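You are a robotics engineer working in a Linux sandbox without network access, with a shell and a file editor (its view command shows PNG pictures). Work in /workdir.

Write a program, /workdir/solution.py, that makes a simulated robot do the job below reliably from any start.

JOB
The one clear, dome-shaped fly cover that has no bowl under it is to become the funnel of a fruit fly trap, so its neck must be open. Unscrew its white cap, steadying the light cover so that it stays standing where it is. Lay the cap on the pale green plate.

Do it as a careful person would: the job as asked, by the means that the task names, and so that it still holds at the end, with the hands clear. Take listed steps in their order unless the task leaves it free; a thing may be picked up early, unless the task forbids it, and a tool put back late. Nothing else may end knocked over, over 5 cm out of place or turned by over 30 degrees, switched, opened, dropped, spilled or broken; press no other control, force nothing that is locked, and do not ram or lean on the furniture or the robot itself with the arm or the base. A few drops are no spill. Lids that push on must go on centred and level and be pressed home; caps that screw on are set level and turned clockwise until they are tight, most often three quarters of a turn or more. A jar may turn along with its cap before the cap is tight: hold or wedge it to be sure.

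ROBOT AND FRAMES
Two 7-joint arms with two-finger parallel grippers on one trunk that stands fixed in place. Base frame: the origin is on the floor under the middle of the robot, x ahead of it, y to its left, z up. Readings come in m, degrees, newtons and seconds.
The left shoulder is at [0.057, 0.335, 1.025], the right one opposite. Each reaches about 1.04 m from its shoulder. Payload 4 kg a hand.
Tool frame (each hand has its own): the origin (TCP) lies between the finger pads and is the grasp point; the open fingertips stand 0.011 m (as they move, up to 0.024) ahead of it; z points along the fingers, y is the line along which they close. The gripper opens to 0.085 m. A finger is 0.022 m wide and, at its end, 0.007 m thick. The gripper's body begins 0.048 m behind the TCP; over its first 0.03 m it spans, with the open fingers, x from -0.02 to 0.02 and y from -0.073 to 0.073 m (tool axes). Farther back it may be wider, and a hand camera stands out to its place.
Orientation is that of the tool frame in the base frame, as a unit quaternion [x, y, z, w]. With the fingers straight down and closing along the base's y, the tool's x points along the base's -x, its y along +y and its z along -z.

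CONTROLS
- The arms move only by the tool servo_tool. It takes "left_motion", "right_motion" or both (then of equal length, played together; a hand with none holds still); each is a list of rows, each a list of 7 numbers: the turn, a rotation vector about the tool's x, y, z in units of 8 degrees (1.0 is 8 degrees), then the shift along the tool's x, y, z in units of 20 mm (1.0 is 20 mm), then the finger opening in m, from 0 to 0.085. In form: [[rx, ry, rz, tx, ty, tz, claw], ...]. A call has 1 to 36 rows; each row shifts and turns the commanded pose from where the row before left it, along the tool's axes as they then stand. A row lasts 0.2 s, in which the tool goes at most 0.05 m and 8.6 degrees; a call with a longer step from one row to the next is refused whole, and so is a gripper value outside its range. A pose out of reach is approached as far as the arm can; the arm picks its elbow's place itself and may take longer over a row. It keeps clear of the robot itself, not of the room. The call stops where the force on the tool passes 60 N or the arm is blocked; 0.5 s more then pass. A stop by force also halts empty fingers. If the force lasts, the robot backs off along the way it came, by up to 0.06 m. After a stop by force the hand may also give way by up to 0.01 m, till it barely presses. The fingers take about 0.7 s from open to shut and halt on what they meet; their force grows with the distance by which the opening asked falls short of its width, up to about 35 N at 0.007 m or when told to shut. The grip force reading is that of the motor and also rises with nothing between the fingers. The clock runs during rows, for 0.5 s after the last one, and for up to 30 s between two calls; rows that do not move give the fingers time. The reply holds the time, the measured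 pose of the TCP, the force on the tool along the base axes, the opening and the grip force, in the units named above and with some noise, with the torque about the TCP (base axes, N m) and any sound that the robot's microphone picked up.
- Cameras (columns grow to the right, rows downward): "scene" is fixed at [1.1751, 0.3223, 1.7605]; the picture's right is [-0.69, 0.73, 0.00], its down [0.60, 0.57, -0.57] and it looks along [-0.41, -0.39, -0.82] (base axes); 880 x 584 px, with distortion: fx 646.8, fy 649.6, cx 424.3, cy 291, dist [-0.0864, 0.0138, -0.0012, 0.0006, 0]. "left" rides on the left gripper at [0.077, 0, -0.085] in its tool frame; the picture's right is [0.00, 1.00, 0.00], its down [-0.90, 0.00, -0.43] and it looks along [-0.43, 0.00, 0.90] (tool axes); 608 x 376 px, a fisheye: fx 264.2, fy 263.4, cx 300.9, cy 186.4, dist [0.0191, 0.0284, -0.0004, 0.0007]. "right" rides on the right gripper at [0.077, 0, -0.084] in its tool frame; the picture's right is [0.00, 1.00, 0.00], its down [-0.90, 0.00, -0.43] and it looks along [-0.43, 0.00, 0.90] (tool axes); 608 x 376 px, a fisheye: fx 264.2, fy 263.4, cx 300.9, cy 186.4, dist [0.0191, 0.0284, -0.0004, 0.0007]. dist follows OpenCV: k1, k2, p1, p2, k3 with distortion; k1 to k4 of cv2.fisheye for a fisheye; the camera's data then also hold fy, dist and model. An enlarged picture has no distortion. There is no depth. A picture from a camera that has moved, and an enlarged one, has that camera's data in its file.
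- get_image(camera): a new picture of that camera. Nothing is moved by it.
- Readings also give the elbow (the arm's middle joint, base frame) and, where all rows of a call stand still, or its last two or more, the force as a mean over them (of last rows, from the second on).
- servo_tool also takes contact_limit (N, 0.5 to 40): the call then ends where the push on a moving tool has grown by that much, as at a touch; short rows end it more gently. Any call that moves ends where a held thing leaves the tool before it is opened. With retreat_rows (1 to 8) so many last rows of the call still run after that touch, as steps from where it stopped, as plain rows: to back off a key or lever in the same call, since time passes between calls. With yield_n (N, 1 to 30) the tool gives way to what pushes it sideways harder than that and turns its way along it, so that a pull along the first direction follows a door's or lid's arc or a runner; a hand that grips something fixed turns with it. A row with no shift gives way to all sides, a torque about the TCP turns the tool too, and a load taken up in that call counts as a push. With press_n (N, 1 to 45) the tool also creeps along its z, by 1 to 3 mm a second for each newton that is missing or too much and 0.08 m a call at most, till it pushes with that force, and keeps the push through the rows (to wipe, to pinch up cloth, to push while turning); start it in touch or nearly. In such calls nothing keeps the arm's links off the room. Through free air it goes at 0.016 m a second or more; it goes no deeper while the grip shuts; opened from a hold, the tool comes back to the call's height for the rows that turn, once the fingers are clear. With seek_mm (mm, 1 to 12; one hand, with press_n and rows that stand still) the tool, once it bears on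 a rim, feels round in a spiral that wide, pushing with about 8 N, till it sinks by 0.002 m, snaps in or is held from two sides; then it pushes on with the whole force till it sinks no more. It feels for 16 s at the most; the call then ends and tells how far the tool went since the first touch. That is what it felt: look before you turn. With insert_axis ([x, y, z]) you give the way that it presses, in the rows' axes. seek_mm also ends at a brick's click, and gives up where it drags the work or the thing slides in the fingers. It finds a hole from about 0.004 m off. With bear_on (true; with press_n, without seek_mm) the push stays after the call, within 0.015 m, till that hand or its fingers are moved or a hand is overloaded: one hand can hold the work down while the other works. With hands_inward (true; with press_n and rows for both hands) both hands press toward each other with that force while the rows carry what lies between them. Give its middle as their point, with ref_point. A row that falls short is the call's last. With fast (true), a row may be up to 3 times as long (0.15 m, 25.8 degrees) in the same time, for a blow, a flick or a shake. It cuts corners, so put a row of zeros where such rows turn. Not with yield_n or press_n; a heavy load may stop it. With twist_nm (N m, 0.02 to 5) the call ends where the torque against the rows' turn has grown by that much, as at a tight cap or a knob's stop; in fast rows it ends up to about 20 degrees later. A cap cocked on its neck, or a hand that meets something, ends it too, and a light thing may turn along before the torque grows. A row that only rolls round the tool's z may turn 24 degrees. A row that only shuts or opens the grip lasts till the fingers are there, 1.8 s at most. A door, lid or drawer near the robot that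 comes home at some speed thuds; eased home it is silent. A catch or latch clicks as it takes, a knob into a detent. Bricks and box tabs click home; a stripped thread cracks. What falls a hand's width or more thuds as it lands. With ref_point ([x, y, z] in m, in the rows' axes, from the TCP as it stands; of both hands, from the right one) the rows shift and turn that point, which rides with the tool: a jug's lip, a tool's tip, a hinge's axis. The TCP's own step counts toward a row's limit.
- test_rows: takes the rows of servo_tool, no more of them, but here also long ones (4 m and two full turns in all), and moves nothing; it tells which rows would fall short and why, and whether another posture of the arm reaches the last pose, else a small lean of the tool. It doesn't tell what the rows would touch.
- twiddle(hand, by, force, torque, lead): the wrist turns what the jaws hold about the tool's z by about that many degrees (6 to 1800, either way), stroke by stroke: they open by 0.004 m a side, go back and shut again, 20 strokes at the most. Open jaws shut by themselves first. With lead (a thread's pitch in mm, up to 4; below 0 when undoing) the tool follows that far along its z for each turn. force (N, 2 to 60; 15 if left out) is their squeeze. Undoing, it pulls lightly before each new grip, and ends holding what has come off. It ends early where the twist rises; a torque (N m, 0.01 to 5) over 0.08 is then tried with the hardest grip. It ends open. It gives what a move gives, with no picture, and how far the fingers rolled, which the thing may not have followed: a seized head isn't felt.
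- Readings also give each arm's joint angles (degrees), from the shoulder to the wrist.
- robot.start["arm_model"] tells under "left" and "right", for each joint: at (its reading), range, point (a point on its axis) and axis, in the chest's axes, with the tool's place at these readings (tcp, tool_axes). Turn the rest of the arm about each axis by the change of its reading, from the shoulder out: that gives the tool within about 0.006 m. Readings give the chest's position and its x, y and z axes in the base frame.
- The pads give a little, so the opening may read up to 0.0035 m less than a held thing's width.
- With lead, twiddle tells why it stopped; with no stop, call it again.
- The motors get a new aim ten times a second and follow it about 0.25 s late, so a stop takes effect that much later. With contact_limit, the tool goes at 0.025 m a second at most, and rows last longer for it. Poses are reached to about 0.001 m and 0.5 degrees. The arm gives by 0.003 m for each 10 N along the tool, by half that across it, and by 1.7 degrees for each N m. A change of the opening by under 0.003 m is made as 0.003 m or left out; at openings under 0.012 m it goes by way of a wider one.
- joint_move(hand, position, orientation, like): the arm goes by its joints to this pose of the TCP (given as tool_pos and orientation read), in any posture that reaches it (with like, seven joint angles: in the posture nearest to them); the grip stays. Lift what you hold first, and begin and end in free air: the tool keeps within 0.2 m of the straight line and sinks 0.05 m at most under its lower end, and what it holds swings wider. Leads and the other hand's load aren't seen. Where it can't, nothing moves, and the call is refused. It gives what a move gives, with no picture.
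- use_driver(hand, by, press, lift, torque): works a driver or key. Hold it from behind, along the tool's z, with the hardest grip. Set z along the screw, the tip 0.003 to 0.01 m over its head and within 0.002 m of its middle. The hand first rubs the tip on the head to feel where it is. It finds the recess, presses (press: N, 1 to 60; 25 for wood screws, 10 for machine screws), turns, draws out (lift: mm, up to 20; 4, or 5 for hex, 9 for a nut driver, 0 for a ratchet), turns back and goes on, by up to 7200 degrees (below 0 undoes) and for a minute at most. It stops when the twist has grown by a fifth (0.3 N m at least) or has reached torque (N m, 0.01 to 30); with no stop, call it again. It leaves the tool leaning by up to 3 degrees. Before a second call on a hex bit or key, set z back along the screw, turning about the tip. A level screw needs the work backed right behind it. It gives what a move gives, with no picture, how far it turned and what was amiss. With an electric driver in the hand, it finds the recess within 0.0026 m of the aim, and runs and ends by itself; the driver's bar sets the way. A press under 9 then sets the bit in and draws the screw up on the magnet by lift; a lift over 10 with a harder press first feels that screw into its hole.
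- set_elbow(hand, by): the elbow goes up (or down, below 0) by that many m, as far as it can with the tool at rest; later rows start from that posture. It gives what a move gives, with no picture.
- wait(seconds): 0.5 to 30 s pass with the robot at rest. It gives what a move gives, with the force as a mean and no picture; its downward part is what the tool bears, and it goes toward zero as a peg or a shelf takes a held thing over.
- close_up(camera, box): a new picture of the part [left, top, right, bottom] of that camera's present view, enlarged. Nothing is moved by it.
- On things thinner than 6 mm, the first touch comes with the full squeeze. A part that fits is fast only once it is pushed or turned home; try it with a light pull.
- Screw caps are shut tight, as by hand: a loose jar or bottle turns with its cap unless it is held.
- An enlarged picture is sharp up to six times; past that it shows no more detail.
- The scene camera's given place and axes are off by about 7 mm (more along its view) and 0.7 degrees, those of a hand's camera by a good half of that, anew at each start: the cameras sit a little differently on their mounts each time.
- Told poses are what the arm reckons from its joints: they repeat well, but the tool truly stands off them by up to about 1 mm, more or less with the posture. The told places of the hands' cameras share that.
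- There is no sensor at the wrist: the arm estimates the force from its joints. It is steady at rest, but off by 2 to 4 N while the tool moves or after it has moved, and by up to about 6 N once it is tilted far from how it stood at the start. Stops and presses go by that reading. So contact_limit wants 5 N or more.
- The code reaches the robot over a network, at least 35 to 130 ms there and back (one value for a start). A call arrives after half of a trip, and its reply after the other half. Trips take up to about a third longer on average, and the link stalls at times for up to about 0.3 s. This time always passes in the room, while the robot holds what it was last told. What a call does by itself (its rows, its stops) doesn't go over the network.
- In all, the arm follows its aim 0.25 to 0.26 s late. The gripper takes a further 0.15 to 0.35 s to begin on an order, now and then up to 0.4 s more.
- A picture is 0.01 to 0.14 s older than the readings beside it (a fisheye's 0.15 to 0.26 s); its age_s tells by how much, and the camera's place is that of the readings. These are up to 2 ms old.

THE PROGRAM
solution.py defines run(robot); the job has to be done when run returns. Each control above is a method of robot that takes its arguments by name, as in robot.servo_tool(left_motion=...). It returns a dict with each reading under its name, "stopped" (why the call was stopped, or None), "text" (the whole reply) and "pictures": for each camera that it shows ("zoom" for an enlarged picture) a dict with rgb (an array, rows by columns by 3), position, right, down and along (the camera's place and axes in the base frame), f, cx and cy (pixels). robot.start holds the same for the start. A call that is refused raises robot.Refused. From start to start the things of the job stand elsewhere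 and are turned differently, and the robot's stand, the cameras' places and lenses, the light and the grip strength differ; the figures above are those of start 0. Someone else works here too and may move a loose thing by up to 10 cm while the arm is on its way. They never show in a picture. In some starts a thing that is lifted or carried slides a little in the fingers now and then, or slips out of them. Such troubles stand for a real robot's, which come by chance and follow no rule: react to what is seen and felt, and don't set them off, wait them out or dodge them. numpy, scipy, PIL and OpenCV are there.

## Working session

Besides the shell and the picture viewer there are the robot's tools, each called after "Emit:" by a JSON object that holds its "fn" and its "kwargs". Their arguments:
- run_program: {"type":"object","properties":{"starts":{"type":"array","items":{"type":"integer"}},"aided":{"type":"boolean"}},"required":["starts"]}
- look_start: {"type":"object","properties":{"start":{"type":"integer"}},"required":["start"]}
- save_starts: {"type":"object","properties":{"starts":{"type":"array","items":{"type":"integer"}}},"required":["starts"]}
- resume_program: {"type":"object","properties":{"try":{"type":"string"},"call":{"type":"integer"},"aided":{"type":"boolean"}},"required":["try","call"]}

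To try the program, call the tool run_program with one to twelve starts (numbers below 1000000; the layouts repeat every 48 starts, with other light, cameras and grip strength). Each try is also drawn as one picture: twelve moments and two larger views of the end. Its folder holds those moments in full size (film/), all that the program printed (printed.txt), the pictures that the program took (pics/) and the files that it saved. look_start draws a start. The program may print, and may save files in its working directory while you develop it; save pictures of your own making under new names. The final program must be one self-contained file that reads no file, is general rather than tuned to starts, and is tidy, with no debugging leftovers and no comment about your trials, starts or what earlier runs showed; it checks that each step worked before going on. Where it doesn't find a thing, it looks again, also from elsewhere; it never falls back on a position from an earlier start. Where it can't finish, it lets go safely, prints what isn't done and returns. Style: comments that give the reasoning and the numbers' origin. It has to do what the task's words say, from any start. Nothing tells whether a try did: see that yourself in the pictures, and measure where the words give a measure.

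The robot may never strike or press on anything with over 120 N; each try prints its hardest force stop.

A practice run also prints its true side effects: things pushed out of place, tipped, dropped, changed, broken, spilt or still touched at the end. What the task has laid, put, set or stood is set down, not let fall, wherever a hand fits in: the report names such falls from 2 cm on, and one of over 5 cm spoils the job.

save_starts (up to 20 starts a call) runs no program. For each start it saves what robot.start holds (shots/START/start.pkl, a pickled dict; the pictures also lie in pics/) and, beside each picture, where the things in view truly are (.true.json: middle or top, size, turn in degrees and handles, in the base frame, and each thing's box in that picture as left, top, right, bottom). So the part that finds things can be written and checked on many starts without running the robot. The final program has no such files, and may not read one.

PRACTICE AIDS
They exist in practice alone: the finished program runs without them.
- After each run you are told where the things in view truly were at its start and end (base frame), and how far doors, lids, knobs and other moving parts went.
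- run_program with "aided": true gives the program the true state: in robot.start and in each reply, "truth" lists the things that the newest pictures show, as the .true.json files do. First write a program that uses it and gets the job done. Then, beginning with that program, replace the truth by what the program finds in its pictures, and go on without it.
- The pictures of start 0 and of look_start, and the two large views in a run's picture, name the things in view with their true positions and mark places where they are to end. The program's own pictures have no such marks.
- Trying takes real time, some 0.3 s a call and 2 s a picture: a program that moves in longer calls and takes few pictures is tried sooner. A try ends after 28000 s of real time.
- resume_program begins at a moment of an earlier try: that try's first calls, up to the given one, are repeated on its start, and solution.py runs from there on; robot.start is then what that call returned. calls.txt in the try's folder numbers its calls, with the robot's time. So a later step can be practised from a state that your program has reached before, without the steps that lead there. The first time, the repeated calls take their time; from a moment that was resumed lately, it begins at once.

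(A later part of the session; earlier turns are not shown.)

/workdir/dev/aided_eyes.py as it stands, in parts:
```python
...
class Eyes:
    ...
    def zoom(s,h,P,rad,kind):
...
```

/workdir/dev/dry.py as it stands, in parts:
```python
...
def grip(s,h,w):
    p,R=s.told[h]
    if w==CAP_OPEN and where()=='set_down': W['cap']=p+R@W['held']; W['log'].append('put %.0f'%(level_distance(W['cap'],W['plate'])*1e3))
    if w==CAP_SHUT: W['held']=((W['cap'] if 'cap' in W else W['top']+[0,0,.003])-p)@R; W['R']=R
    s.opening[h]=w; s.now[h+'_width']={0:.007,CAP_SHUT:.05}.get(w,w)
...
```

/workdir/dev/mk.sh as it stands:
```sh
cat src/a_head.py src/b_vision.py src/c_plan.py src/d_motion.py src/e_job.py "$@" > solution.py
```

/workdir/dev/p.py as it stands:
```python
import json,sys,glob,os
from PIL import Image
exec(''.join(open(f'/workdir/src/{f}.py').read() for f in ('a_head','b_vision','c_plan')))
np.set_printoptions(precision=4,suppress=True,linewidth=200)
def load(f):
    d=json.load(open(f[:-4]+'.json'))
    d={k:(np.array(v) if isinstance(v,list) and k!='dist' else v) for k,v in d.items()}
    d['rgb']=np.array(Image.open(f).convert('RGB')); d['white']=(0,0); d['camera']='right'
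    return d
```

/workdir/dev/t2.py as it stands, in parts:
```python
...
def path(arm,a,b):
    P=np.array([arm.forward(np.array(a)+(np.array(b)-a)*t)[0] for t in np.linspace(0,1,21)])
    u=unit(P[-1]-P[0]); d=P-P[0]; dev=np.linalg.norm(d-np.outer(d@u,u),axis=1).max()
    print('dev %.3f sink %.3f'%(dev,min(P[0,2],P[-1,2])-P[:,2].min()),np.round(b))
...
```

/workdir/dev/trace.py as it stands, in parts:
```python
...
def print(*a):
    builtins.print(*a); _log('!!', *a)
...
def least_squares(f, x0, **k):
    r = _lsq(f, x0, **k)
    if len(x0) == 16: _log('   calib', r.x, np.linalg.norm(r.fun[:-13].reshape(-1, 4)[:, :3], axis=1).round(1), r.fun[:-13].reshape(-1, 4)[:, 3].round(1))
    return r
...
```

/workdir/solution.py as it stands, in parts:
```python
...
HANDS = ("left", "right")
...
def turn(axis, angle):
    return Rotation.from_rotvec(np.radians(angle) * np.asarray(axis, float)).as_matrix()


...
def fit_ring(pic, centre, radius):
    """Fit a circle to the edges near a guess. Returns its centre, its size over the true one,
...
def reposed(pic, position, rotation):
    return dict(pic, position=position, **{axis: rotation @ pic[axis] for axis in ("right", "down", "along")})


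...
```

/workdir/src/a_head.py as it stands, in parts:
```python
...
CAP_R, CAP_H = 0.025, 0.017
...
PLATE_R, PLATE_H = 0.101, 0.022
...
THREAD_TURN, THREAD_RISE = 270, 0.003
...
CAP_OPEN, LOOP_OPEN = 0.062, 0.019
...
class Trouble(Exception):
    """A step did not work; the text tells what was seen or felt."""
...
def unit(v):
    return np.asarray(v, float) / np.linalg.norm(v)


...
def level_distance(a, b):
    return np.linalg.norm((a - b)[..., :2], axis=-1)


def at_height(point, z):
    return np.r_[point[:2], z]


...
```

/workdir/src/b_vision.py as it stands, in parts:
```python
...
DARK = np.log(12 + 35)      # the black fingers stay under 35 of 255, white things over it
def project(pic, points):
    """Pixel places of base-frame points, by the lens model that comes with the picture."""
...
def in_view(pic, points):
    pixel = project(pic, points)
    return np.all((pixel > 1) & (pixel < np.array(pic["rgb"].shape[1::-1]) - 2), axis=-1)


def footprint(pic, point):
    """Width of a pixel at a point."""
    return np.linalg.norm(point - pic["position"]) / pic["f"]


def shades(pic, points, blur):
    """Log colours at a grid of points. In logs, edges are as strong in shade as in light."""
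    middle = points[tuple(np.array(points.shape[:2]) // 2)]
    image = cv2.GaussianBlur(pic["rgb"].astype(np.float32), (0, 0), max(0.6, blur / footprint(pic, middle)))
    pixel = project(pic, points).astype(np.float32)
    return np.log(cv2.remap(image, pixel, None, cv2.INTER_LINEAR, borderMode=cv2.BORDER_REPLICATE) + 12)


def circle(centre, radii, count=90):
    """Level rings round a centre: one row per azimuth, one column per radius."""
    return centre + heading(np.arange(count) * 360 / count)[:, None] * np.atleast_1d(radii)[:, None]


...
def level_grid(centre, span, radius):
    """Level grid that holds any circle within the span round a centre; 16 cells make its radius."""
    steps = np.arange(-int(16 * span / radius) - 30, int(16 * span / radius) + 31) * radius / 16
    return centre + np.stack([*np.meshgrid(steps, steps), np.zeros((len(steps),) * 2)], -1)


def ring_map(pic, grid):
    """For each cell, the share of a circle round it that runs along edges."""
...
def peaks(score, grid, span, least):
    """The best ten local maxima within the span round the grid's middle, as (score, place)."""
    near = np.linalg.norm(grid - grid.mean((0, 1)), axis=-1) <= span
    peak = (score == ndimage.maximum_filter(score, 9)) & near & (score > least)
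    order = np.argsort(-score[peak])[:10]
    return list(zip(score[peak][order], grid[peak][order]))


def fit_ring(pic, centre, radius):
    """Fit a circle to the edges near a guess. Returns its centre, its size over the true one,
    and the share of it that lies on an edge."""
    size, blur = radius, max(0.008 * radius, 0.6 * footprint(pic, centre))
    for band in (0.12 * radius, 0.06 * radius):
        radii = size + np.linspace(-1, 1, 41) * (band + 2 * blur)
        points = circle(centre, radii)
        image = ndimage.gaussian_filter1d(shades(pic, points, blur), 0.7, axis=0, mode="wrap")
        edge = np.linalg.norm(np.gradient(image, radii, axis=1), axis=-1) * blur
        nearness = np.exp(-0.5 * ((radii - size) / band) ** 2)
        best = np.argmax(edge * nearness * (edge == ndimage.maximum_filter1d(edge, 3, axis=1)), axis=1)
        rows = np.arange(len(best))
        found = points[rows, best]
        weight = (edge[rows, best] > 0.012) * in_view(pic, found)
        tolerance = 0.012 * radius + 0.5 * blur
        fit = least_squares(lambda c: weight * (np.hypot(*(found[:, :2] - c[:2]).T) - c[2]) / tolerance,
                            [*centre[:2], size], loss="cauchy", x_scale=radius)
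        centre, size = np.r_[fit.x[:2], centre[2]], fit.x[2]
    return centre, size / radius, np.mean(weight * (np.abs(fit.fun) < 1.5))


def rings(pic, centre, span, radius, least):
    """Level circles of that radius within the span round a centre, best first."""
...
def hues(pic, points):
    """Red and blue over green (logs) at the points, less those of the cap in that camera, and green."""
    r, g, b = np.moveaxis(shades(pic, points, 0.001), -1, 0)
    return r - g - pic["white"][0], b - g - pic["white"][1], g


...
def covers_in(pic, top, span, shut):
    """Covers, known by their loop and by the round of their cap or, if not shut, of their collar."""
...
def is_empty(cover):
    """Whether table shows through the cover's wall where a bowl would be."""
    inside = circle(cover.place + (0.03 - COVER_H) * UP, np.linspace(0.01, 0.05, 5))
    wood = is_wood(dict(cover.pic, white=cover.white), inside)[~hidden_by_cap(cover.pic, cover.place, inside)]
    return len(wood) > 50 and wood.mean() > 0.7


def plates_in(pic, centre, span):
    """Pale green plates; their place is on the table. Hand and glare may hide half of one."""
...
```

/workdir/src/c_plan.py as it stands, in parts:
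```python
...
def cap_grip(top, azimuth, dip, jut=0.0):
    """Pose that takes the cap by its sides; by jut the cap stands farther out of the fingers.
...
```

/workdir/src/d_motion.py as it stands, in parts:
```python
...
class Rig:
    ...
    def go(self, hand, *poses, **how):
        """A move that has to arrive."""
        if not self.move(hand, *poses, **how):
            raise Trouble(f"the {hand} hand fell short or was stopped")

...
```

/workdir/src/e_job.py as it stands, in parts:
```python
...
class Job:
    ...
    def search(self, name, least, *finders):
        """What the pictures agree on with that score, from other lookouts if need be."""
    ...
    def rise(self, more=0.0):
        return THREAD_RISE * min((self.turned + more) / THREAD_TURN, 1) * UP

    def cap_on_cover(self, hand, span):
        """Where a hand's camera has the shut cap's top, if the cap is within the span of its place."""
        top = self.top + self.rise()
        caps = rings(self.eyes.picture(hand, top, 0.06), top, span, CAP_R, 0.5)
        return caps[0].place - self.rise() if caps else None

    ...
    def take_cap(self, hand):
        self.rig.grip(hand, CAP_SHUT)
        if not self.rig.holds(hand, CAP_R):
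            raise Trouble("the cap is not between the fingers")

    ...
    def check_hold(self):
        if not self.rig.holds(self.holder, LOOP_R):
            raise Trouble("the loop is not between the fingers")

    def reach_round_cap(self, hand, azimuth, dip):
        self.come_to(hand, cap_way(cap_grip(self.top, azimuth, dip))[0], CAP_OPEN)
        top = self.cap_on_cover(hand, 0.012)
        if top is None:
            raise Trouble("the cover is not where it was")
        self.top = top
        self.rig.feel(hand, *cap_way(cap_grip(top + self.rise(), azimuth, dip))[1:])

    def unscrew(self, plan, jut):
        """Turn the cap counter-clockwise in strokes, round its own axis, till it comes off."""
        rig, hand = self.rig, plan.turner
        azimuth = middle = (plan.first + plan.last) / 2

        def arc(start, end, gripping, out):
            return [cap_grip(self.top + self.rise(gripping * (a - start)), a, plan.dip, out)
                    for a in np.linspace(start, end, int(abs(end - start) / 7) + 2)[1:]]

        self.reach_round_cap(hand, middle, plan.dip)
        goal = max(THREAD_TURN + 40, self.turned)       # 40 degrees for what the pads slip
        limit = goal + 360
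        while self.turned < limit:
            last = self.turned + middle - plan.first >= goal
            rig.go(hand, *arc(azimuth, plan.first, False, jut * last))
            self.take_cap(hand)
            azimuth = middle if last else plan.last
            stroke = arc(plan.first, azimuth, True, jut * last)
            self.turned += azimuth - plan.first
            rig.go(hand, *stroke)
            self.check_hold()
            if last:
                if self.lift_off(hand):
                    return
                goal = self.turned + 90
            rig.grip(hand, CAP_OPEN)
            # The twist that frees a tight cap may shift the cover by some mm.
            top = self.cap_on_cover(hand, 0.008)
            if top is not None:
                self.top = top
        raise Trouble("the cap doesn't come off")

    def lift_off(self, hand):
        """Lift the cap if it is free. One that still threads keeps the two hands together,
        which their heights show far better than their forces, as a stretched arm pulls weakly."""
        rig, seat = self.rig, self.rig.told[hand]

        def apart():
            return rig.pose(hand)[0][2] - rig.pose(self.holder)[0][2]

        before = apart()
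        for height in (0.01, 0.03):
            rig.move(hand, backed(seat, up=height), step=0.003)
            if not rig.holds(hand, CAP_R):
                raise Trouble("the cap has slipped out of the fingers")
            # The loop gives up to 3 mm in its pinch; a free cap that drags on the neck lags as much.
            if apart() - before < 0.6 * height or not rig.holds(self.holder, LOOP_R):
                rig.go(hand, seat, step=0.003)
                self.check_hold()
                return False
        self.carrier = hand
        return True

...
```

```bash
cd /workdir && cat > dev/r1.py <<'E'
exec(open('dev/p.py').read())
import re,pickle
old=fit_ring
def new(pic, centre, radius, FAR=-0.35):
    size, blur = radius, max(0.008 * radius, 0.6 * footprint(pic, centre))
    for band, far in ((0.12 * radius, FAR), (0.05 * radius, -2)):
        radii = size + np.linspace(-1, 1, 41) * (band + 2 * blur)
        points = circle(centre, radii)
        image = ndimage.gaussian_filter1d(shades(pic, points, blur), 0.7, axis=0, mode="wrap")
        edge = np.linalg.norm(np.gradient(image, radii, axis=1), axis=-1) * blur
        nearness = np.exp(-0.5 * ((radii - size) / band) ** 2)
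        best = np.argmax(edge * nearness * (edge == ndimage.maximum_filter1d(edge, 3, axis=1)), axis=1)
        rows = np.arange(len(best))
        found = points[rows, best]
        weight = (edge[rows, best] > 0.012) * in_view(pic, found)
        weight = weight * ((found - centre) @ unit(at_height(centre - pic['position'], 0)) > far * radius)
        tolerance = 0.012 * radius + 0.5 * blur
        fit = least_squares(lambda c: weight * (np.hypot(*(found[:, :2] - c[:2]).T) - c[2]) / tolerance,
                            [*centre[:2], size], loss="cauchy", x_scale=radius)
        centre, size = np.r_[fit.x[:2], centre[2]], fit.x[2]
    return centre, size / radius, np.mean(weight * (np.abs(fit.fun) < 1.5))
out=[]
for d in sorted(glob.glob('runs/018_*')+glob.glob('runs/021_*')+glob.glob('runs/020_*')):
    t=open(d+'/trace.txt').read()
    top=np.array(re.search(r'measure_cover  top \[([^]]*)\]',t).group(1).split(),float)
    n=8+len(re.findall('## cap_on_cover',t.split('lift_off')[0].split('Trouble')[0]))
    for i,f in enumerate(sorted(glob.glob(d+'/pics/*zoom.png'))[:n]):
        pic=load(f); g=level_grid(top,.02,CAP_R); pk=peaks(ring_map(pic,g),g,.02,.3)
        e=pic['position']-top; tan=np.hypot(*e[:2])/e[2]
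        if not pk: out.append((f,i,tan,e[2],0,0,0,0,0,0)); continue
        a,b=old(pic,pk[0][1],CAP_R),new(pic,pk[0][1],CAP_R)
        out.append((f,i,tan,e[2],pk[0][0],a[1],a[2],b[1],b[2],1e3*np.linalg.norm(a[0]-b[0])))
pickle.dump(out,open('/tmp/r1.pkl','wb'))
A=np.array([o[1:] for o in out])
for lo,hi in ((0,.1),(.1,.2),(.2,.3),(.3,.45),(.45,.7),(.7,1.1),(1.1,9)):
  for near in (0,1):
    B=A[(A[:,1]>=lo)&(A[:,1]<hi)&((A[:,2]<.16)==near)]
    if len(B): print(lo,hi,'near' if near else 'far ',len(B),'map min %.2f'%B[:,3].min(),'old size %.3f sd %.3f share min %.2f mean %.2f'%(B[:,4].mean(),B[:,4].std(),B[:,5].min(),B[:,5].mean()),'new size %.3f sd %.3f share min %.2f mean %.2f'%(B[:,6].mean(),B[:,6].std(),B[:,7].min(),B[:,7].mean()),'d max %.1f'%B[:,8].max())
for o in out:
    if min(o[6],o[8])<.7 or o[9]>.7: print(o[0][5:],np.round(o[1:],2))
E
python dev/r1.py
```

```text
0 0.1 far  6 map min 0.89 old size 1.008 sd 0.014 share min 0.91 mean 0.97 new size 1.008 sd 0.014 share min 0.93 mean 0.98 d max 0.0
0 0.1 near 6 map min 0.69 old size 1.060 sd 0.009 share min 0.99 mean 1.00 new size 1.060 sd 0.009 share min 1.00 mean 1.00 d max 0.0
0.1 0.2 far  3 map min 0.90 old size 1.033 sd 0.020 share min 0.57 mean 0.77 new size 1.011 sd 0.011 share min 0.88 mean 0.90 d max 2.3
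0.1 0.2 near 56 map min 0.00 old size 1.007 sd 0.139 share min 0.00 mean 0.88 new size 1.006 sd 0.138 share min 0.00 mean 0.89 d max 0.3
0.2 0.3 far  36 map min 0.75 old size 1.002 sd 0.015 share min 0.79 mean 0.96 new size 1.001 sd 0.014 share min 0.88 mean 0.96 d max 1.4
0.2 0.3 near 1 map min 0.77 old size 1.027 sd 0.000 share min 0.94 mean 0.94 new size 1.027 sd 0.000 share min 0.97 mean 0.97 d max 0.0
0.3 0.45 far  9 map min 0.81 old size 0.995 sd 0.017 share min 0.94 mean 0.97 new size 0.995 sd 0.017 share min 0.93 mean 0.97 d max 0.0
0.3 0.45 near 8 map min 0.69 old size 1.029 sd 0.031 share min 0.81 mean 0.87 new size 1.025 sd 0.033 share min 0.91 mean 0.93 d max 0.6
0.45 0.7 far  13 map min 0.71 old size 0.999 sd 0.014 share min 0.90 mean 0.98 new size 0.999 sd 0.014 share min 0.94 mean 0.98 d max 0.0
0.45 0.7 near 23 map min 0.71 old size 1.047 sd 0.026 share min 0.87 mean 0.95 new size 1.046 sd 0.026 share min 0.86 mean 0.97 d max 0.1
0.7 1.1 far  24 map min 0.79 old size 1.001 sd 0.009 share min 0.92 mean 0.98 new size 1.000 sd 0.009 share min 0.93 mean 0.99 d max 0.1
1.1 9 far  154 map min 0.52 old size 1.003 sd 0.018 share min 0.82 mean 0.96 new size 1.003 sd 0.018 share min 0.84 mean 0.96 d max 0.5
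021_start1065/pics/126_zoom.png [19.    0.17  0.12  0.    0.    0.    0.    0.    0.  ]
021_start1068/pics/038_zoom.png [7.   0.23 0.27 0.9  1.04 0.79 0.99 0.91 1.44]
021_start1068/pics/062_zoom.png [10.    0.16  0.22  0.91  1.06  0.57  1.    0.91  2.27]
```

```bash
cd /workdir && python - <<'E'
p='src/b_vision.py'; s=open(p).read()
s=s.replace('''    and the share of it that lies on an edge."""
    size, blur = radius, max(0.008 * radius, 0.6 * footprint(pic, centre))
    for band in (0.12 * radius, 0.06 * radius):
''','''    and the share of it that lies on an edge.

    On the side toward the camera the thing's lower parts add edges, so the rough first
    fit leaves that side out.
    """
    size, blur = radius, max(0.008 * radius, 0.6 * footprint(pic, centre))
    away = unit(at_height(centre - pic["position"], 0))
    for band, nearest in ((0.12 * radius, -0.35 * radius), (0.05 * radius, -np.inf)):
''')
s=s.replace('''        weight = (edge[rows, best] > 0.012) * in_view(pic, found)
''','''        weight = (edge[rows, best] > 0.012) & in_view(pic, found) & ((found - centre) @ away > nearest)
''')
open(p,'w').write(s)
E
python - <<'E'
exec(open('dev/p.py').read())
top=np.array([.81,.117,.9])
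for n in ('027','031','035','038'):
    pic=load(f'runs/021_start1064/pics/{n}_zoom.png'); c=covers_in(pic,top,.05,True); print(c[0].white)
w=c[0].white
for n in ('116','135'):
  pic=load(f'runs/021_start1064/pics/{n}_zoom.png'); pic['white']=w
  for pl in rings(pic,np.array((1.078,-.2436,.7716)),.13,PLATE_R,.35):
    red,blue,green=hues(pic,circle(pl.place,(.07,.08,.09)))
    print(pl.score,pl.place,(red<.02).mean(),(blue<-.06).mean(),(blue>-.3).mean(),(green>DARK).mean(),((red<.02)&(blue<-.06)&(blue>-.3)&(green>DARK)).mean(), np.percentile(red[green>DARK+.5],[10,50,90]),np.percentile(blue[green>DARK+.5],[10,50,90]))
E
grep see_plate runs/0{18,20,21}_*/trace.txt | awk '{print $1,$4}' | sed 's/runs.//; s/.trace.txt:##//' | awk '{a[$1]=a[$1]" "$2} END{for(k in a) print k,a[k]}' | sort
```

```text
[-0.0215  0.0334]
[-0.0155  0.0199]
[-0.0163  0.0216]
[-0.0169  0.0275]
0.53604805 [ 1.0803 -0.2403  0.7716] 0.8444444444444444 0.7851851851851852 1.0 0.7222222222222222 0.6962962962962963 [-0.0419 -0.0374 -0.0336] [-0.1758 -0.1626 -0.1477]
0.9277011 [ 1.0812 -0.2431  0.7716] 1.0 1.0 1.0 1.0 1.0 [-0.0415 -0.035  -0.0259] [-0.168  -0.154  -0.1296]
018_start1009  1.55 1.84 1.82 1.86
018_start1022  1.53 1.83 1.81 1.84
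018_start1045  1.48 1.77 1.78 1.82
018_start1050  1.94 1.94 1.59 1.83
018_start1051  1.86 1.86 1.86 1.49 1.75 1.76 1.80
018_start1054  1.88 1.41 1.77 1.77 1.80
020_start1025  1.95 1.14 1.95
020_start1038  1.96 1.09 1.96
020_start1052  1.58 1.85
021_start1056  1.87 1.12 1.87
021_start1058  1.43 1.92
021_start1059  1.87 1.47 1.79
021_start1060  1.52 1.85
021_start1061  1.93 1.10 1.92
021_start1062  1.96 1.13 1.96
021_start1063  1.60 1.96
021_start1064  1.93 1.10 1.93
021_start1065  1.63 1.96
021_start1066  1.58 1.85
021_start1067  1.96 1.14 1.95
```

```bash
cd /workdir && cat >> dev/p.py <<'E'
import re
def corrected(f, hand='right'):
    pic=load(f); t=open(os.path.dirname(f)+'/../trace.txt').read()
    x=np.array(re.search(r'calib \[([^]]*)\]',t).group(1).split(),float); e=x[4:].reshape(2,6)[HANDS.index(hand)]
    M=np.column_stack([[0,1,0],unit([-.9,0,-.43]),unit([-.43,0,.9])]); axes=np.column_stack([pic['right'],pic['down'],pic['along']])@M.T
    return reposed(pic,pic['position']+axes@e[:3],turn(axes@e[3:],1))
E
cat > /tmp/t.py <<'E'
exec(open('dev/p.py').read())
pic=corrected('runs/021_start1064/pics/116_zoom.png'); pic['white']=(-.017,.025)
for dx in (0,.002,.004):
  c=np.array((1.0781+dx,-.2436,.7716)); g=level_grid(c,.13,PLATE_R)
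  for s,gu in peaks(ring_map(pic,g),g,.13,.3)[:2]: print(round(s,2),gu,fit_ring(pic,gu,PLATE_R))
E
python /tmp/t.py; echo old; sed 's/^exec(open(.dev.p.py.).read())/&; exec(open("runs\/021_start1064\/solution.py").read().split("import builtins")[0])/' /tmp/t.py | python -
```

```text
0.53 [ 1.0907 -0.2373  0.7716] (array([ 1.0758, -0.2413,  0.7716]), np.float64(1.0019536216146252), np.float64(0.8666666666666667))
0.51 [ 1.0864 -0.2373  0.7716] (array([ 1.0756, -0.2413,  0.7716]), np.float64(1.0023037632382976), np.float64(0.8444444444444444))
0.52 [ 1.0884 -0.2373  0.7716] (array([ 1.0755, -0.2412,  0.7716]), np.float64(1.002843373350229), np.float64(0.8222222222222222))
old
0.53 [ 1.0907 -0.2373  0.7716] (array([ 1.0818, -0.2399,  0.7716]), np.float64(0.9533756274031742), np.float64(0.5))
0.51 [ 1.0864 -0.2373  0.7716] (array([ 1.076 , -0.2414,  0.7716]), np.float64(1.000895472097886), np.float64(0.8))
0.52 [ 1.0884 -0.2373  0.7716] (array([ 1.0834, -0.2398,  0.7716]), np.float64(0.9403338147891707), np.float64(0.5))
```

```bash
cd /workdir && cat > dev/r2.py <<'E'
exec(open('dev/p.py').read())
def truth(i): return {x['name']:x for x in json.load(open(f'shots/{i%48}/pics/000_scene.true.json'))['things']}
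rng=np.random.default_rng(0)
for d in sorted(sum([glob.glob(f'runs/{a}_*') for a in sys.argv[1:]],[])):
    t=truth(int(d.split('start')[1])); plate=np.r_[t['green side plate']['centre'][:2],.75]; top=np.r_[t['dip bowl cover']['centre'][:2],.9]
    res=[]
    for f in sorted(glob.glob(d+'/pics/*zoom.png')):
        pic=corrected(f); pic['white']=(0,.01)
        u=project(pic,plate); h,w=pic['rgb'].shape[:2]
        if abs(u[0]/w-.5)>.12 or abs(u[1]/h-.5)>.25 or footprint(pic,plate)*w<.3: continue
        e=[]
        for k in range(3):
            p=rings(pic,plate+[*rng.normal(0,.005,2),PLATE_H],.13,PLATE_R,.35)
            e.append(level_distance(p[0].place,plate)*1e3 if p else 99)
        res.append('%s:%.0f'%(os.path.basename(f)[:3],max(e)))
    wide=[]
    for f in sorted(glob.glob(d+'/pics/00[1-9]*.png')+glob.glob(d+'/pics/01[01]*.png')):
        if 'zoom' in f: continue
        pic=load(f); c=[x for x in covers_in(pic,np.array([.7,0,.9]),.75,True) if is_empty(x)]; p=plates_in(pic,np.array([.7,0,.75]),.75)
        wide.append(os.path.basename(f)[4]+' '+','.join('%.1f/%.0f'%(x.score,1e3*level_distance(x.place,top)) for x in c)+'|'+','.join('%.1f/%.0f'%(x.score,1e3*level_distance(x.place,plate)) for x in p))
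    print(d[5:],*res,'  ',*wide,flush=True)
E
(python dev/r2.py 018 020 > /tmp/a.txt & python dev/r2.py 021 > /tmp/b.txt; wait); cat /tmp/a.txt /tmp/b.txt
```

```text
018_start1009 012:3 016:6 020:4 117:3 135:6 140:4 155:6    s 1.8/7|1.9/6 l | r 1.2/7|1.9/4
018_start1022 012:31 016:14 020:13 067:31 071:13 074:13 167:1 185:4 190:2 205:4    s 1.9/4|2.0/5 l |1.3/26 r 1.3/7|
018_start1045 168:1 185:8 190:2 205:9    s 1.8/17|1.9/5 l 1.4/7|1.4/11 r 1.4/6|1.6/4
018_start1050 133:2 155:3 165:3 179:3    s 1.6/12|1.9/3 l 1.7/8|1.4/22 r 1.6/6|1.8/2
018_start1051 133:3 155:3 177:3 187:1 201:3 206:1 221:3    s 1.6/7|1.9/5 l 1.8/11|1.7/20 r 1.5/12|1.5/5,0.9/824
018_start1054 132:5 145:3 160:4 165:3 180:4    s 1.9/12|1.9/6 l 1.5/8|1.5/11 r 1.7/13|1.4/13
020_start1025 149:3 160:1 174:3    s 1.7/8|1.9/6 l 1.5/7|1.4/12 r 1.6/6|1.4/6
020_start1038 150:1 162:1 177:1    s 1.8/7|1.9/10 l 1.3/3|1.7/7 r 1.6/19|1.8/16,0.8/620
020_start1052 135:2 152:3    s 1.8/18|1.9/17 l 1.6/4| r 1.6/4|1.9/2
021_start1056 131:4 144:2 159:5    s 1.7/19|1.9/15 l 1.7/7|1.7/8 r 1.6/2|1.9/4,0.9/843
021_start1058 016:3 019:4 123:2 141:2    s 1.8/6|1.9/3 l 1.2/7|1.7/5 r 1.7/5|1.5/4
021_start1059 131:1 144:2 159:1    s 1.8/5|2.0/4 l 1.7/3|1.6/6 r 1.6/7|1.3/10
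021_start1060 117:3 135:2    s 1.8/25|1.9/12 l 1.7/6|1.8/11 r 1.6/2|2.0/8,0.9/921
021_start1061 132:3 145:1 160:3    s 1.4/1|1.9/5 l 1.6/4| r |1.7/9
021_start1062 012:16 016:7 019:6 132:4 143:2 157:4    s 1.7/21|1.9/20 l 1.4/14|1.7/17 r 1.6/10|2.0/7,1.0/862
021_start1063 012:1 016:2 020:3 077:1 081:2 084:3 137:0 141:2 144:3 194:0 197:2 201:3 249:1 252:2 255:3 303:1 306:2 309:3 392:2 408:4    s 1.7/7|1.9/13 l |1.4/9 r 1.8/3|1.7/5
021_start1064 116:2 135:4 146:2 160:4    s 1.8/14|1.9/17 l 1.9/4|1.4/8 r 1.6/3|1.5/6
021_start1065 136:1 154:5    s 1.7/12|1.9/12 l 1.4/8| r 1.7/12|1.7/8
021_start1066 116:2 134:8    s 1.1/26|1.9/10 l 1.7/3|1.7/13 r 1.6/5|1.9/6
021_start1067 131:2 144:4 159:3    s 1.9/10|1.9/13 l 1.6/7|2.0/13 r 1.5/1|2.0/1
021_start1068 020:1 076:1 083:2 135:2 139:4 142:1 191:2 194:4 198:1 246:2 249:5 252:1 300:2 306:1 353:2 356:5 359:1 406:2 409:4 412:1 459:2 465:2 512:2 518:1 564:2 570:1 615:1 621:1    s 1.8/17|2.0/21 l 1.6/10|1.5/12,0.9/338 r 1.5/9|2.0/11
```

```bash
cd /workdir && python - <<'E'
p='src/e_job.py'; s=open(p).read()
a=s.index('    def unscrew(self, plan, jut):'); b=s.index('    def lift_off(self, hand):')
s=s[:a]+'''    def unscrew(self, plan, jut):
        """Turn the cap counter-clockwise in strokes, round its own axis, till it comes off.

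        The twist that frees a tight cap may swing the cover some mm round its pinched loop.
        So each stroke takes the cap where it is seen, and ends with it back in its old place.
        """
        rig, hand, home = self.rig, plan.turner, self.top
        azimuth = middle = (plan.first + plan.last) / 2

        def arc(start, end, shift, out):
            return [cap_grip(self.top + self.rise() + share * shift, start + share * (end - start), plan.dip, out)
                    for share in np.linspace(0, 1, int(abs(end - start) / 7) + 2)[1:]]

        self.reach_round_cap(hand, middle, plan.dip)
        goal = max(THREAD_TURN + 40, self.turned)       # 40 degrees for what the pads slip
        limit = goal + 360
        while self.turned < limit:
            last = self.turned + middle - plan.first >= goal
            rig.go(hand, *arc(azimuth, plan.first, 0, jut * last))
            self.take_cap(hand)
            azimuth = middle if last else plan.last
            shift = home - self.top + self.rise(azimuth - plan.first) - self.rise()
            stroke = arc(plan.first, azimuth, shift, jut * last)
            self.turned += azimuth - plan.first
            self.top = home
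            rig.go(hand, *stroke)
            self.check_hold()
            if last:
                if self.lift_off(hand):
                    return
                goal = self.turned + 90
            rig.grip(hand, CAP_OPEN)
            top = self.cap_on_cover(hand, 0.012)
            if top is not None:
                self.top = top
        raise Trouble("the cap doesn't come off")

'''+s[b:]
open(p,'w').write(s)
E
sh dev/mk.sh dev/trace.py; python dev/dry.py '[0,1,14,20]'
```

```text
0 4s  Done R put 32
1 4s  Done put 86
14 12s  Done R turn 20 put 74
20 3s  Done R put 20
```

Emit:
{"fn": "run_program", "kwargs": {"starts": [1065,1068,1063,1064,1069,1071,1072,1073,1074,1075,1076,1077]}}

```text
start 1065: the program ran to its end; ended at 661 s after 369 calls; force stops 0; side effects: cover dip/cap on the floor; picture: runs/022_start1065/film.png
truly, at the start (base frame, m): dip bowl cover middle [0.727, 0.18, 0.823], turned -120.0 degrees; green side plate middle [1.06, -0.216, 0.761], turned -38.0 degrees; dip bowl cover cap middle [0.727, 0.18, 0.892], turned -120.0 degrees
truly, at the end (base frame, m): dip bowl cover middle [0.726, 0.18, 0.823], turned -119.0 degrees; green side plate middle [1.06, -0.216, 0.761], turned -38.0 degrees
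Trouble: the cap has slipped out of the fingers.
Trouble: the cap is not in sight.
Trouble: the cap is not in sight.
Trouble: the cap is not in sight.
Trouble: the cap is not in sight.
Trouble: the cap is not in sight.
Trouble: the cap is not in sight.
Trouble: the cap is not in sight.
Trouble: the cap is not in sight.
Trouble: the cap is not in sight.
Trouble: the cap is not in sight.
Trouble: the cap is not in sight.
Not done: the cap is off, but it is not seen on the plate.

start 1068: the program ran to its end; ended at 187 s after 110 calls; force stops 0; side effects: none; picture: runs/022_start1068/film.png
truly, at the start (base frame, m): dip bowl cover middle [0.822, 0.074, 0.823], turned 88.0 degrees; green side plate middle [1.01, -0.129, 0.761], turned -66.0 degrees
truly, at the end (base frame, m): dip bowl cover middle [0.823, 0.074, 0.823], turned 88.0 degrees; green side plate middle [1.01, -0.129, 0.761], turned -66.0 degrees
Done: the cover stands with its neck open, and its cap lies on the plate.

start 1063: the program ran to its end; ended at 192 s after 110 calls; force stops 0; side effects: none; picture: runs/022_start1063/film.png
truly, at the start (base frame, m): dip bowl cover middle [0.847, -0.113, 0.823], turned 161.0 degrees; green side plate middle [1.018, -0.302, 0.761], turned 67.0 degrees
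truly, at the end (base frame, m): dip bowl cover middle [0.847, -0.112, 0.823], turned 162.0 degrees; green side plate middle [1.018, -0.302, 0.761], turned 67.0 degrees
Done: the cover stands with its neck open, and its cap lies on the plate.

start 1064: the program ran to its end; ended at 226 s after 127 calls; force stops 0; side effects: none; picture: runs/022_start1064/film.png
truly, at the start (base frame, m): dip bowl cover middle [0.81, 0.117, 0.823], turned 166.0 degrees; green side plate middle [1.077, -0.241, 0.761], turned 84.0 degrees; dip bowl cover cap middle [0.81, 0.117, 0.892], turned 166.0 degrees
truly, at the end (base frame, m): dip bowl cover middle [0.81, 0.118, 0.823], turned 167.0 degrees; green side plate middle [1.077, -0.241, 0.761], turned 84.0 degrees
Trouble: the cap has slipped out of the fingers.
Done: the cover stands with its neck open, and its cap lies on the plate.

start 1069: the program ran to its end; ended at 234 s after 130 calls; force stops 0; side effects: none; picture: runs/022_start1069/film.png
truly, at the start (base frame, m): dip bowl cover middle [0.745, 0.002, 0.823], turned -71.0 degrees; green side plate middle [1.053, -0.252, 0.761], turned 171.0 degrees; dip bowl cover cap middle [0.745, 0.002, 0.892], turned -71.0 degrees
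truly, at the end (base frame, m): dip bowl cover middle [0.744, 0.002, 0.823], turned -70.0 degrees; green side plate middle [1.053, -0.252, 0.761], turned 171.0 degrees
Done: the cover stands with its neck open, and its cap lies on the plate.

start 1071: the program ran to its end; ended at 211 s after 128 calls; force stops 0; side effects: none; picture: runs/022_start1071/film.png
truly, at the start (base frame, m): dip bowl cover middle [0.872, 0.012, 0.823], turned -141.0 degrees; green side plate middle [1.075, -0.213, 0.761], turned -126.0 degrees
truly, at the end (base frame, m): dip bowl cover middle [0.872, 0.011, 0.823], turned -142.0 degrees; green side plate middle [1.075, -0.213, 0.761], turned -126.0 degrees
Done: the cover stands with its neck open, and its cap lies on the plate.

start 1072: the program ran to its end; ended at 250 s after 130 calls; force stops 0; side effects: none; picture: runs/022_start1072/film.png
truly, at the start (base frame, m): dip bowl cover middle [0.928, -0.033, 0.823], turned -139.0 degrees; green side plate middle [1.101, -0.289, 0.761], turned 60.0 degrees
truly, at the end (base frame, m): dip bowl cover middle [0.928, -0.033, 0.823], turned -138.0 degrees; green side plate middle [1.101, -0.289, 0.761], turned 60.0 degrees
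Done: the cover stands with its neck open, and its cap lies on the plate.

start 1073: the program ran to its end; ended at 258 s after 130 calls; force stops 0; side effects: none; picture: runs/022_start1073/film.png
truly, at the start (base frame, m): dip bowl cover middle [0.96, -0.012, 0.823], turned -91.0 degrees; green side plate middle [1.053, -0.293, 0.761], turned 84.0 degrees
truly, at the end (base frame, m): dip bowl cover middle [0.96, -0.012, 0.823], turned -92.0 degrees; green side plate middle [1.053, -0.293, 0.761], turned 84.0 degrees
Done: the cover stands with its neck open, and its cap lies on the plate.

start 1074: the program ran to its end; ended at 234 s after 127 calls; force stops 0; side effects: none; picture: runs/022_start1074/film.png
truly, at the start (base frame, m): dip bowl cover middle [0.758, 0.204, 0.823], turned 78.0 degrees; green side plate middle [1.035, -0.164, 0.761], turned 59.0 degrees; dip bowl cover cap middle [0.758, 0.204, 0.892], turned 78.0 degrees
truly, at the end (base frame, m): dip bowl cover middle [0.759, 0.204, 0.823], turned 79.0 degrees; green side plate middle [1.094, -0.212, 0.761], turned 60.0 degrees
Trouble: the cap has slipped out of the fingers.
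Done: the cover stands with its neck open, and its cap lies on the plate.

start 1075: the program ran to its end; ended at 228 s after 129 calls; force stops 0; side effects: none; picture: runs/022_start1075/film.png
truly, at the start (base frame, m): dip bowl cover middle [0.799, 0.065, 0.823], turned -65.0 degrees; green side plate middle [1.015, -0.24, 0.761], turned 24.0 degrees; dip bowl cover cap middle [0.799, 0.065, 0.892], turned -65.0 degrees
truly, at the end (base frame, m): dip bowl cover middle [0.798, 0.065, 0.823], turned -64.0 degrees; green side plate middle [1.015, -0.24, 0.761], turned 24.0 degrees
Trouble: the cap has slipped out of the fingers.
Done: the cover stands with its neck open, and its cap lies on the plate.

start 1076: the program ran to its end; ended at 198 s after 110 calls; force stops 0; side effects: none; picture: runs/022_start1076/film.png
truly, at the start (base frame, m): dip bowl cover middle [0.798, -0.007, 0.823], turned 83.0 degrees; green side plate middle [0.95, -0.227, 0.761], turned -154.0 degrees; dip bowl cover cap middle [0.798, -0.007, 0.892], turned 83.0 degrees
truly, at the end (base frame, m): dip bowl cover middle [0.798, -0.008, 0.823], turned 83.0 degrees; green side plate middle [0.95, -0.227, 0.761], turned -154.0 degrees
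Done: the cover stands with its neck open, and its cap lies on the plate.

start 1077: the program ran to its end; ended at 189 s after 110 calls; force stops 0; side effects: none; picture: runs/022_start1077/film.png
truly, at the start (base frame, m): dip bowl cover middle [0.839, -0.045, 0.823], turned 166.0 degrees; green side plate middle [1.048, -0.311, 0.761], turned -178.0 degrees
truly, at the end (base frame, m): dip bowl cover middle [0.84, -0.043, 0.823], turned 167.0 degrees; green side plate middle [1.048, -0.311, 0.761], turned -178.0 degrees
Done: the cover stands with its neck open, and its cap lies on the plate.
```

```bash
cd /workdir && for s in 1065 1064 1074 1075; do echo == $s; grep "plan" runs/022_start$s/trace.txt | cut -c1-150; grep -B4 -A0 "Trouble: the cap has" runs/022_start$s/trace.txt | sed 's/; the commanded pose is now the measured one//' | cut -c1-260; grep -A16 "Trouble: the cap has" runs/022_start$s/trace.txt | grep agreed | tail -1 | cut -c1-200; done
```

```text
== 1065
   plan {'merit': 153, 'holder': 'left', 'turner': 'right', 'spot': (0.0636, -0.021), 'azimuth': 2, 'dip': 40, 'first': 45, 'last': 81}
mv t181 r p[0.722 0.171 0.92 ] e[-0.8 -1.2 -0.3] 0.3 F[ 0.5 -1.1 -2. ] w0.0496 q[ 17  58 -24  61 -25  24  60] gap30 oF [ 1.3  3.1 -4.4] oz 0.8766   
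mv t183 r p[0.722 0.172 0.94 ] e[-0.7  0.   0.1] 0.3 F[ 0.3 -1.2 -2.3] w0.0496 q[ 18  56 -23  60 -25  26  58] gap45 oF [ 1.5  3.2 -4.4] oz 0.8766   
## lift_off True top [0.7265 0.179  0.9005] yaw 240.0 plate [ 1.0571 -0.2166  0.7505] turned 342 
mv t186 r p[0.83  0.031 0.816] e[0. 0. 0.] 0.0 F[ 0.5 -1.3 -2. ] w0.0348 q[  8  67 -23  62 -25   9  57] gap98 oF [ 1.3  3.  -4.4] oz 0.8766 stopped in row 11 (right hand): the held thing left the tool ['heard: thud, thud'] SHORT
!! Trouble: the cap has slipped out of the fingers.
   agreed 1.34 l 1.34 [0.503 0.086 0.768] l 1.07 [0.616 0.107 0.768]
== 1064
   plan {'merit': 163, 'holder': 'left', 'turner': 'right', 'spot': (0.0636, -0.021), 'azimuth': -46, 'dip': 32, 'first': 23, 'last': 75}
mv t155 r p[0.805 0.109 0.918] e[ 0.1 -0.6 -0. ] 0.3 F[ 0.1  2.9 -0.2] w0.0493 q[ 10  62 -30  64 -30   8  63] gap30 oF [ 0.6 -0.8  3.3] oz 0.8767   
mv t157 r p[0.805 0.109 0.938] e[-0.7 -0.1  0.1] 0.3 F[ 0.8  1.5 -0.3] w0.0493 q[ 11  59 -28  63 -30  10  61] gap44 oF [ 0.7 -0.9  3.5] oz 0.8767   
## lift_off True top [0.8105 0.1152 0.8999] yaw 166.0 plate [ 1.0782 -0.2434  0.7499] turned 338 
mv t160 r p[ 0.907 -0.04   0.817] e[0. 0. 0.] 0.0 F[ 0.5  0.  -0.8] w0.0353 q[  2  73 -30  58 -26  -2  59] gap164 oF [ 0.9 -1.9  2.7] oz 0.8768 stopped in row 11 (right hand): the held thing left the tool  SHORT
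!! Trouble: the cap has slipped out of the fingers.
   agreed 5.15 s 1.71 [ 0.856 -0.041  0.767] s 0.98 [0.572 0.072 0.767] s 0.95 [0.564 0.066 0.767] s 0.95 [0.769 0.098 0.767] l 1.70 [ 0.849 -0.057  0.767] l 1.14 [0.497 0.113 0.767] l 0.93 [0.614 0.1
== 1074
   plan {'merit': 172, 'holder': 'left', 'turner': 'right', 'spot': (0.068, 0.008), 'azimuth': -10, 'dip': 40, 'first': 29, 'last': 81}
mv t160 r p[0.755 0.197 0.919] e[ 0.9 -0.3 -0.3] 0.2 F[3.3 1.8 2.4] w0.0497 q[ 26  60 -11  53 -28  24  48] gap34 oF [ 7.5 -2.6  0.1] oz 0.8761   
mv t162 r p[0.755 0.198 0.939] e[ 0.8  0.3 -0.1] 0.2 F[1.  0.8 2. ] w0.0497 q[ 27  58 -10  52 -27  26  46] gap41 oF [ 7.6 -1.7  0.2] oz 0.8760   
## lift_off True top [0.7585 0.2037 0.8995] yaw 77.0 plate [ 1.0326 -0.1631  0.7495] turned 338 
mv t166 r p[ 0.939 -0.072  0.813] e[0. 0. 0.] 0.0 F[0.7 0.5 3.1] w0.0353 q[ 16  72   4  45 -33  15  34] gap302 oF [ 8.5 -2.9 -0.1] oz 0.8760 stopped in row 16 (right hand): the held thing left the tool  SHORT
!! Trouble: the cap has slipped out of the fingers.
   agreed 5.52 s 1.67 [ 0.88  -0.015  0.767] l 1.89 [ 0.888 -0.011  0.767] l 0.92 [0.521 0.158 0.767] l 0.91 [0.528 0.149 0.767] r 1.95 [ 0.887 -0.01   0.767]
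== 1075
   plan {'merit': 149, 'holder': 'right', 'turner': 'left', 'spot': (0.068, -0.008), 'azimuth': 28, 'dip': 60, 'first': -64, 'last': -12}
mv t150 l p[0.795 0.069 0.922] e[0.2 0.2 0. ] 0.4 F[-1.4  0.7 -1.6] w0.0496 q[12 53 -7 54 -7 46 26] gap35 oF [-0.1 -2.7 -0.7] oz 0.8762   
mv t152 l p[0.795 0.069 0.941] e[ 0.2  0.4 -0.2] 0.4 F[ 0.1 -0.6 -1.6] w0.0496 q[12 52 -7 52 -6 48 25] gap42 oF [-0.2 -2.5 -0.7] oz 0.8762   
## lift_off True top [0.7991 0.0657 0.9001] yaw 296.0 plate [ 1.0168 -0.2377  0.7501] turned 338 
mv t154 l p[0.705 0.19  0.816] e[0. 0. 0.] 0.0 F[-0.5 -0.1 -0.6] w0.0351 q[14 45  2 93 -8 12  7] gap92 oF [ 0.1 -4.1  0.3] oz 0.8762 stopped in row 10 (left hand): the held thing left the tool  SHORT
!! Trouble: the cap has slipped out of the fingers.
   agreed 4.48 s 1.69 [0.718 0.206 0.767] s 0.95 [0.739 0.026 0.767] s 0.92 [0.461 0.124 0.767] l 0.99 [0.729 0.193 0.767] r 1.80 [0.728 0.192 0.767]
```

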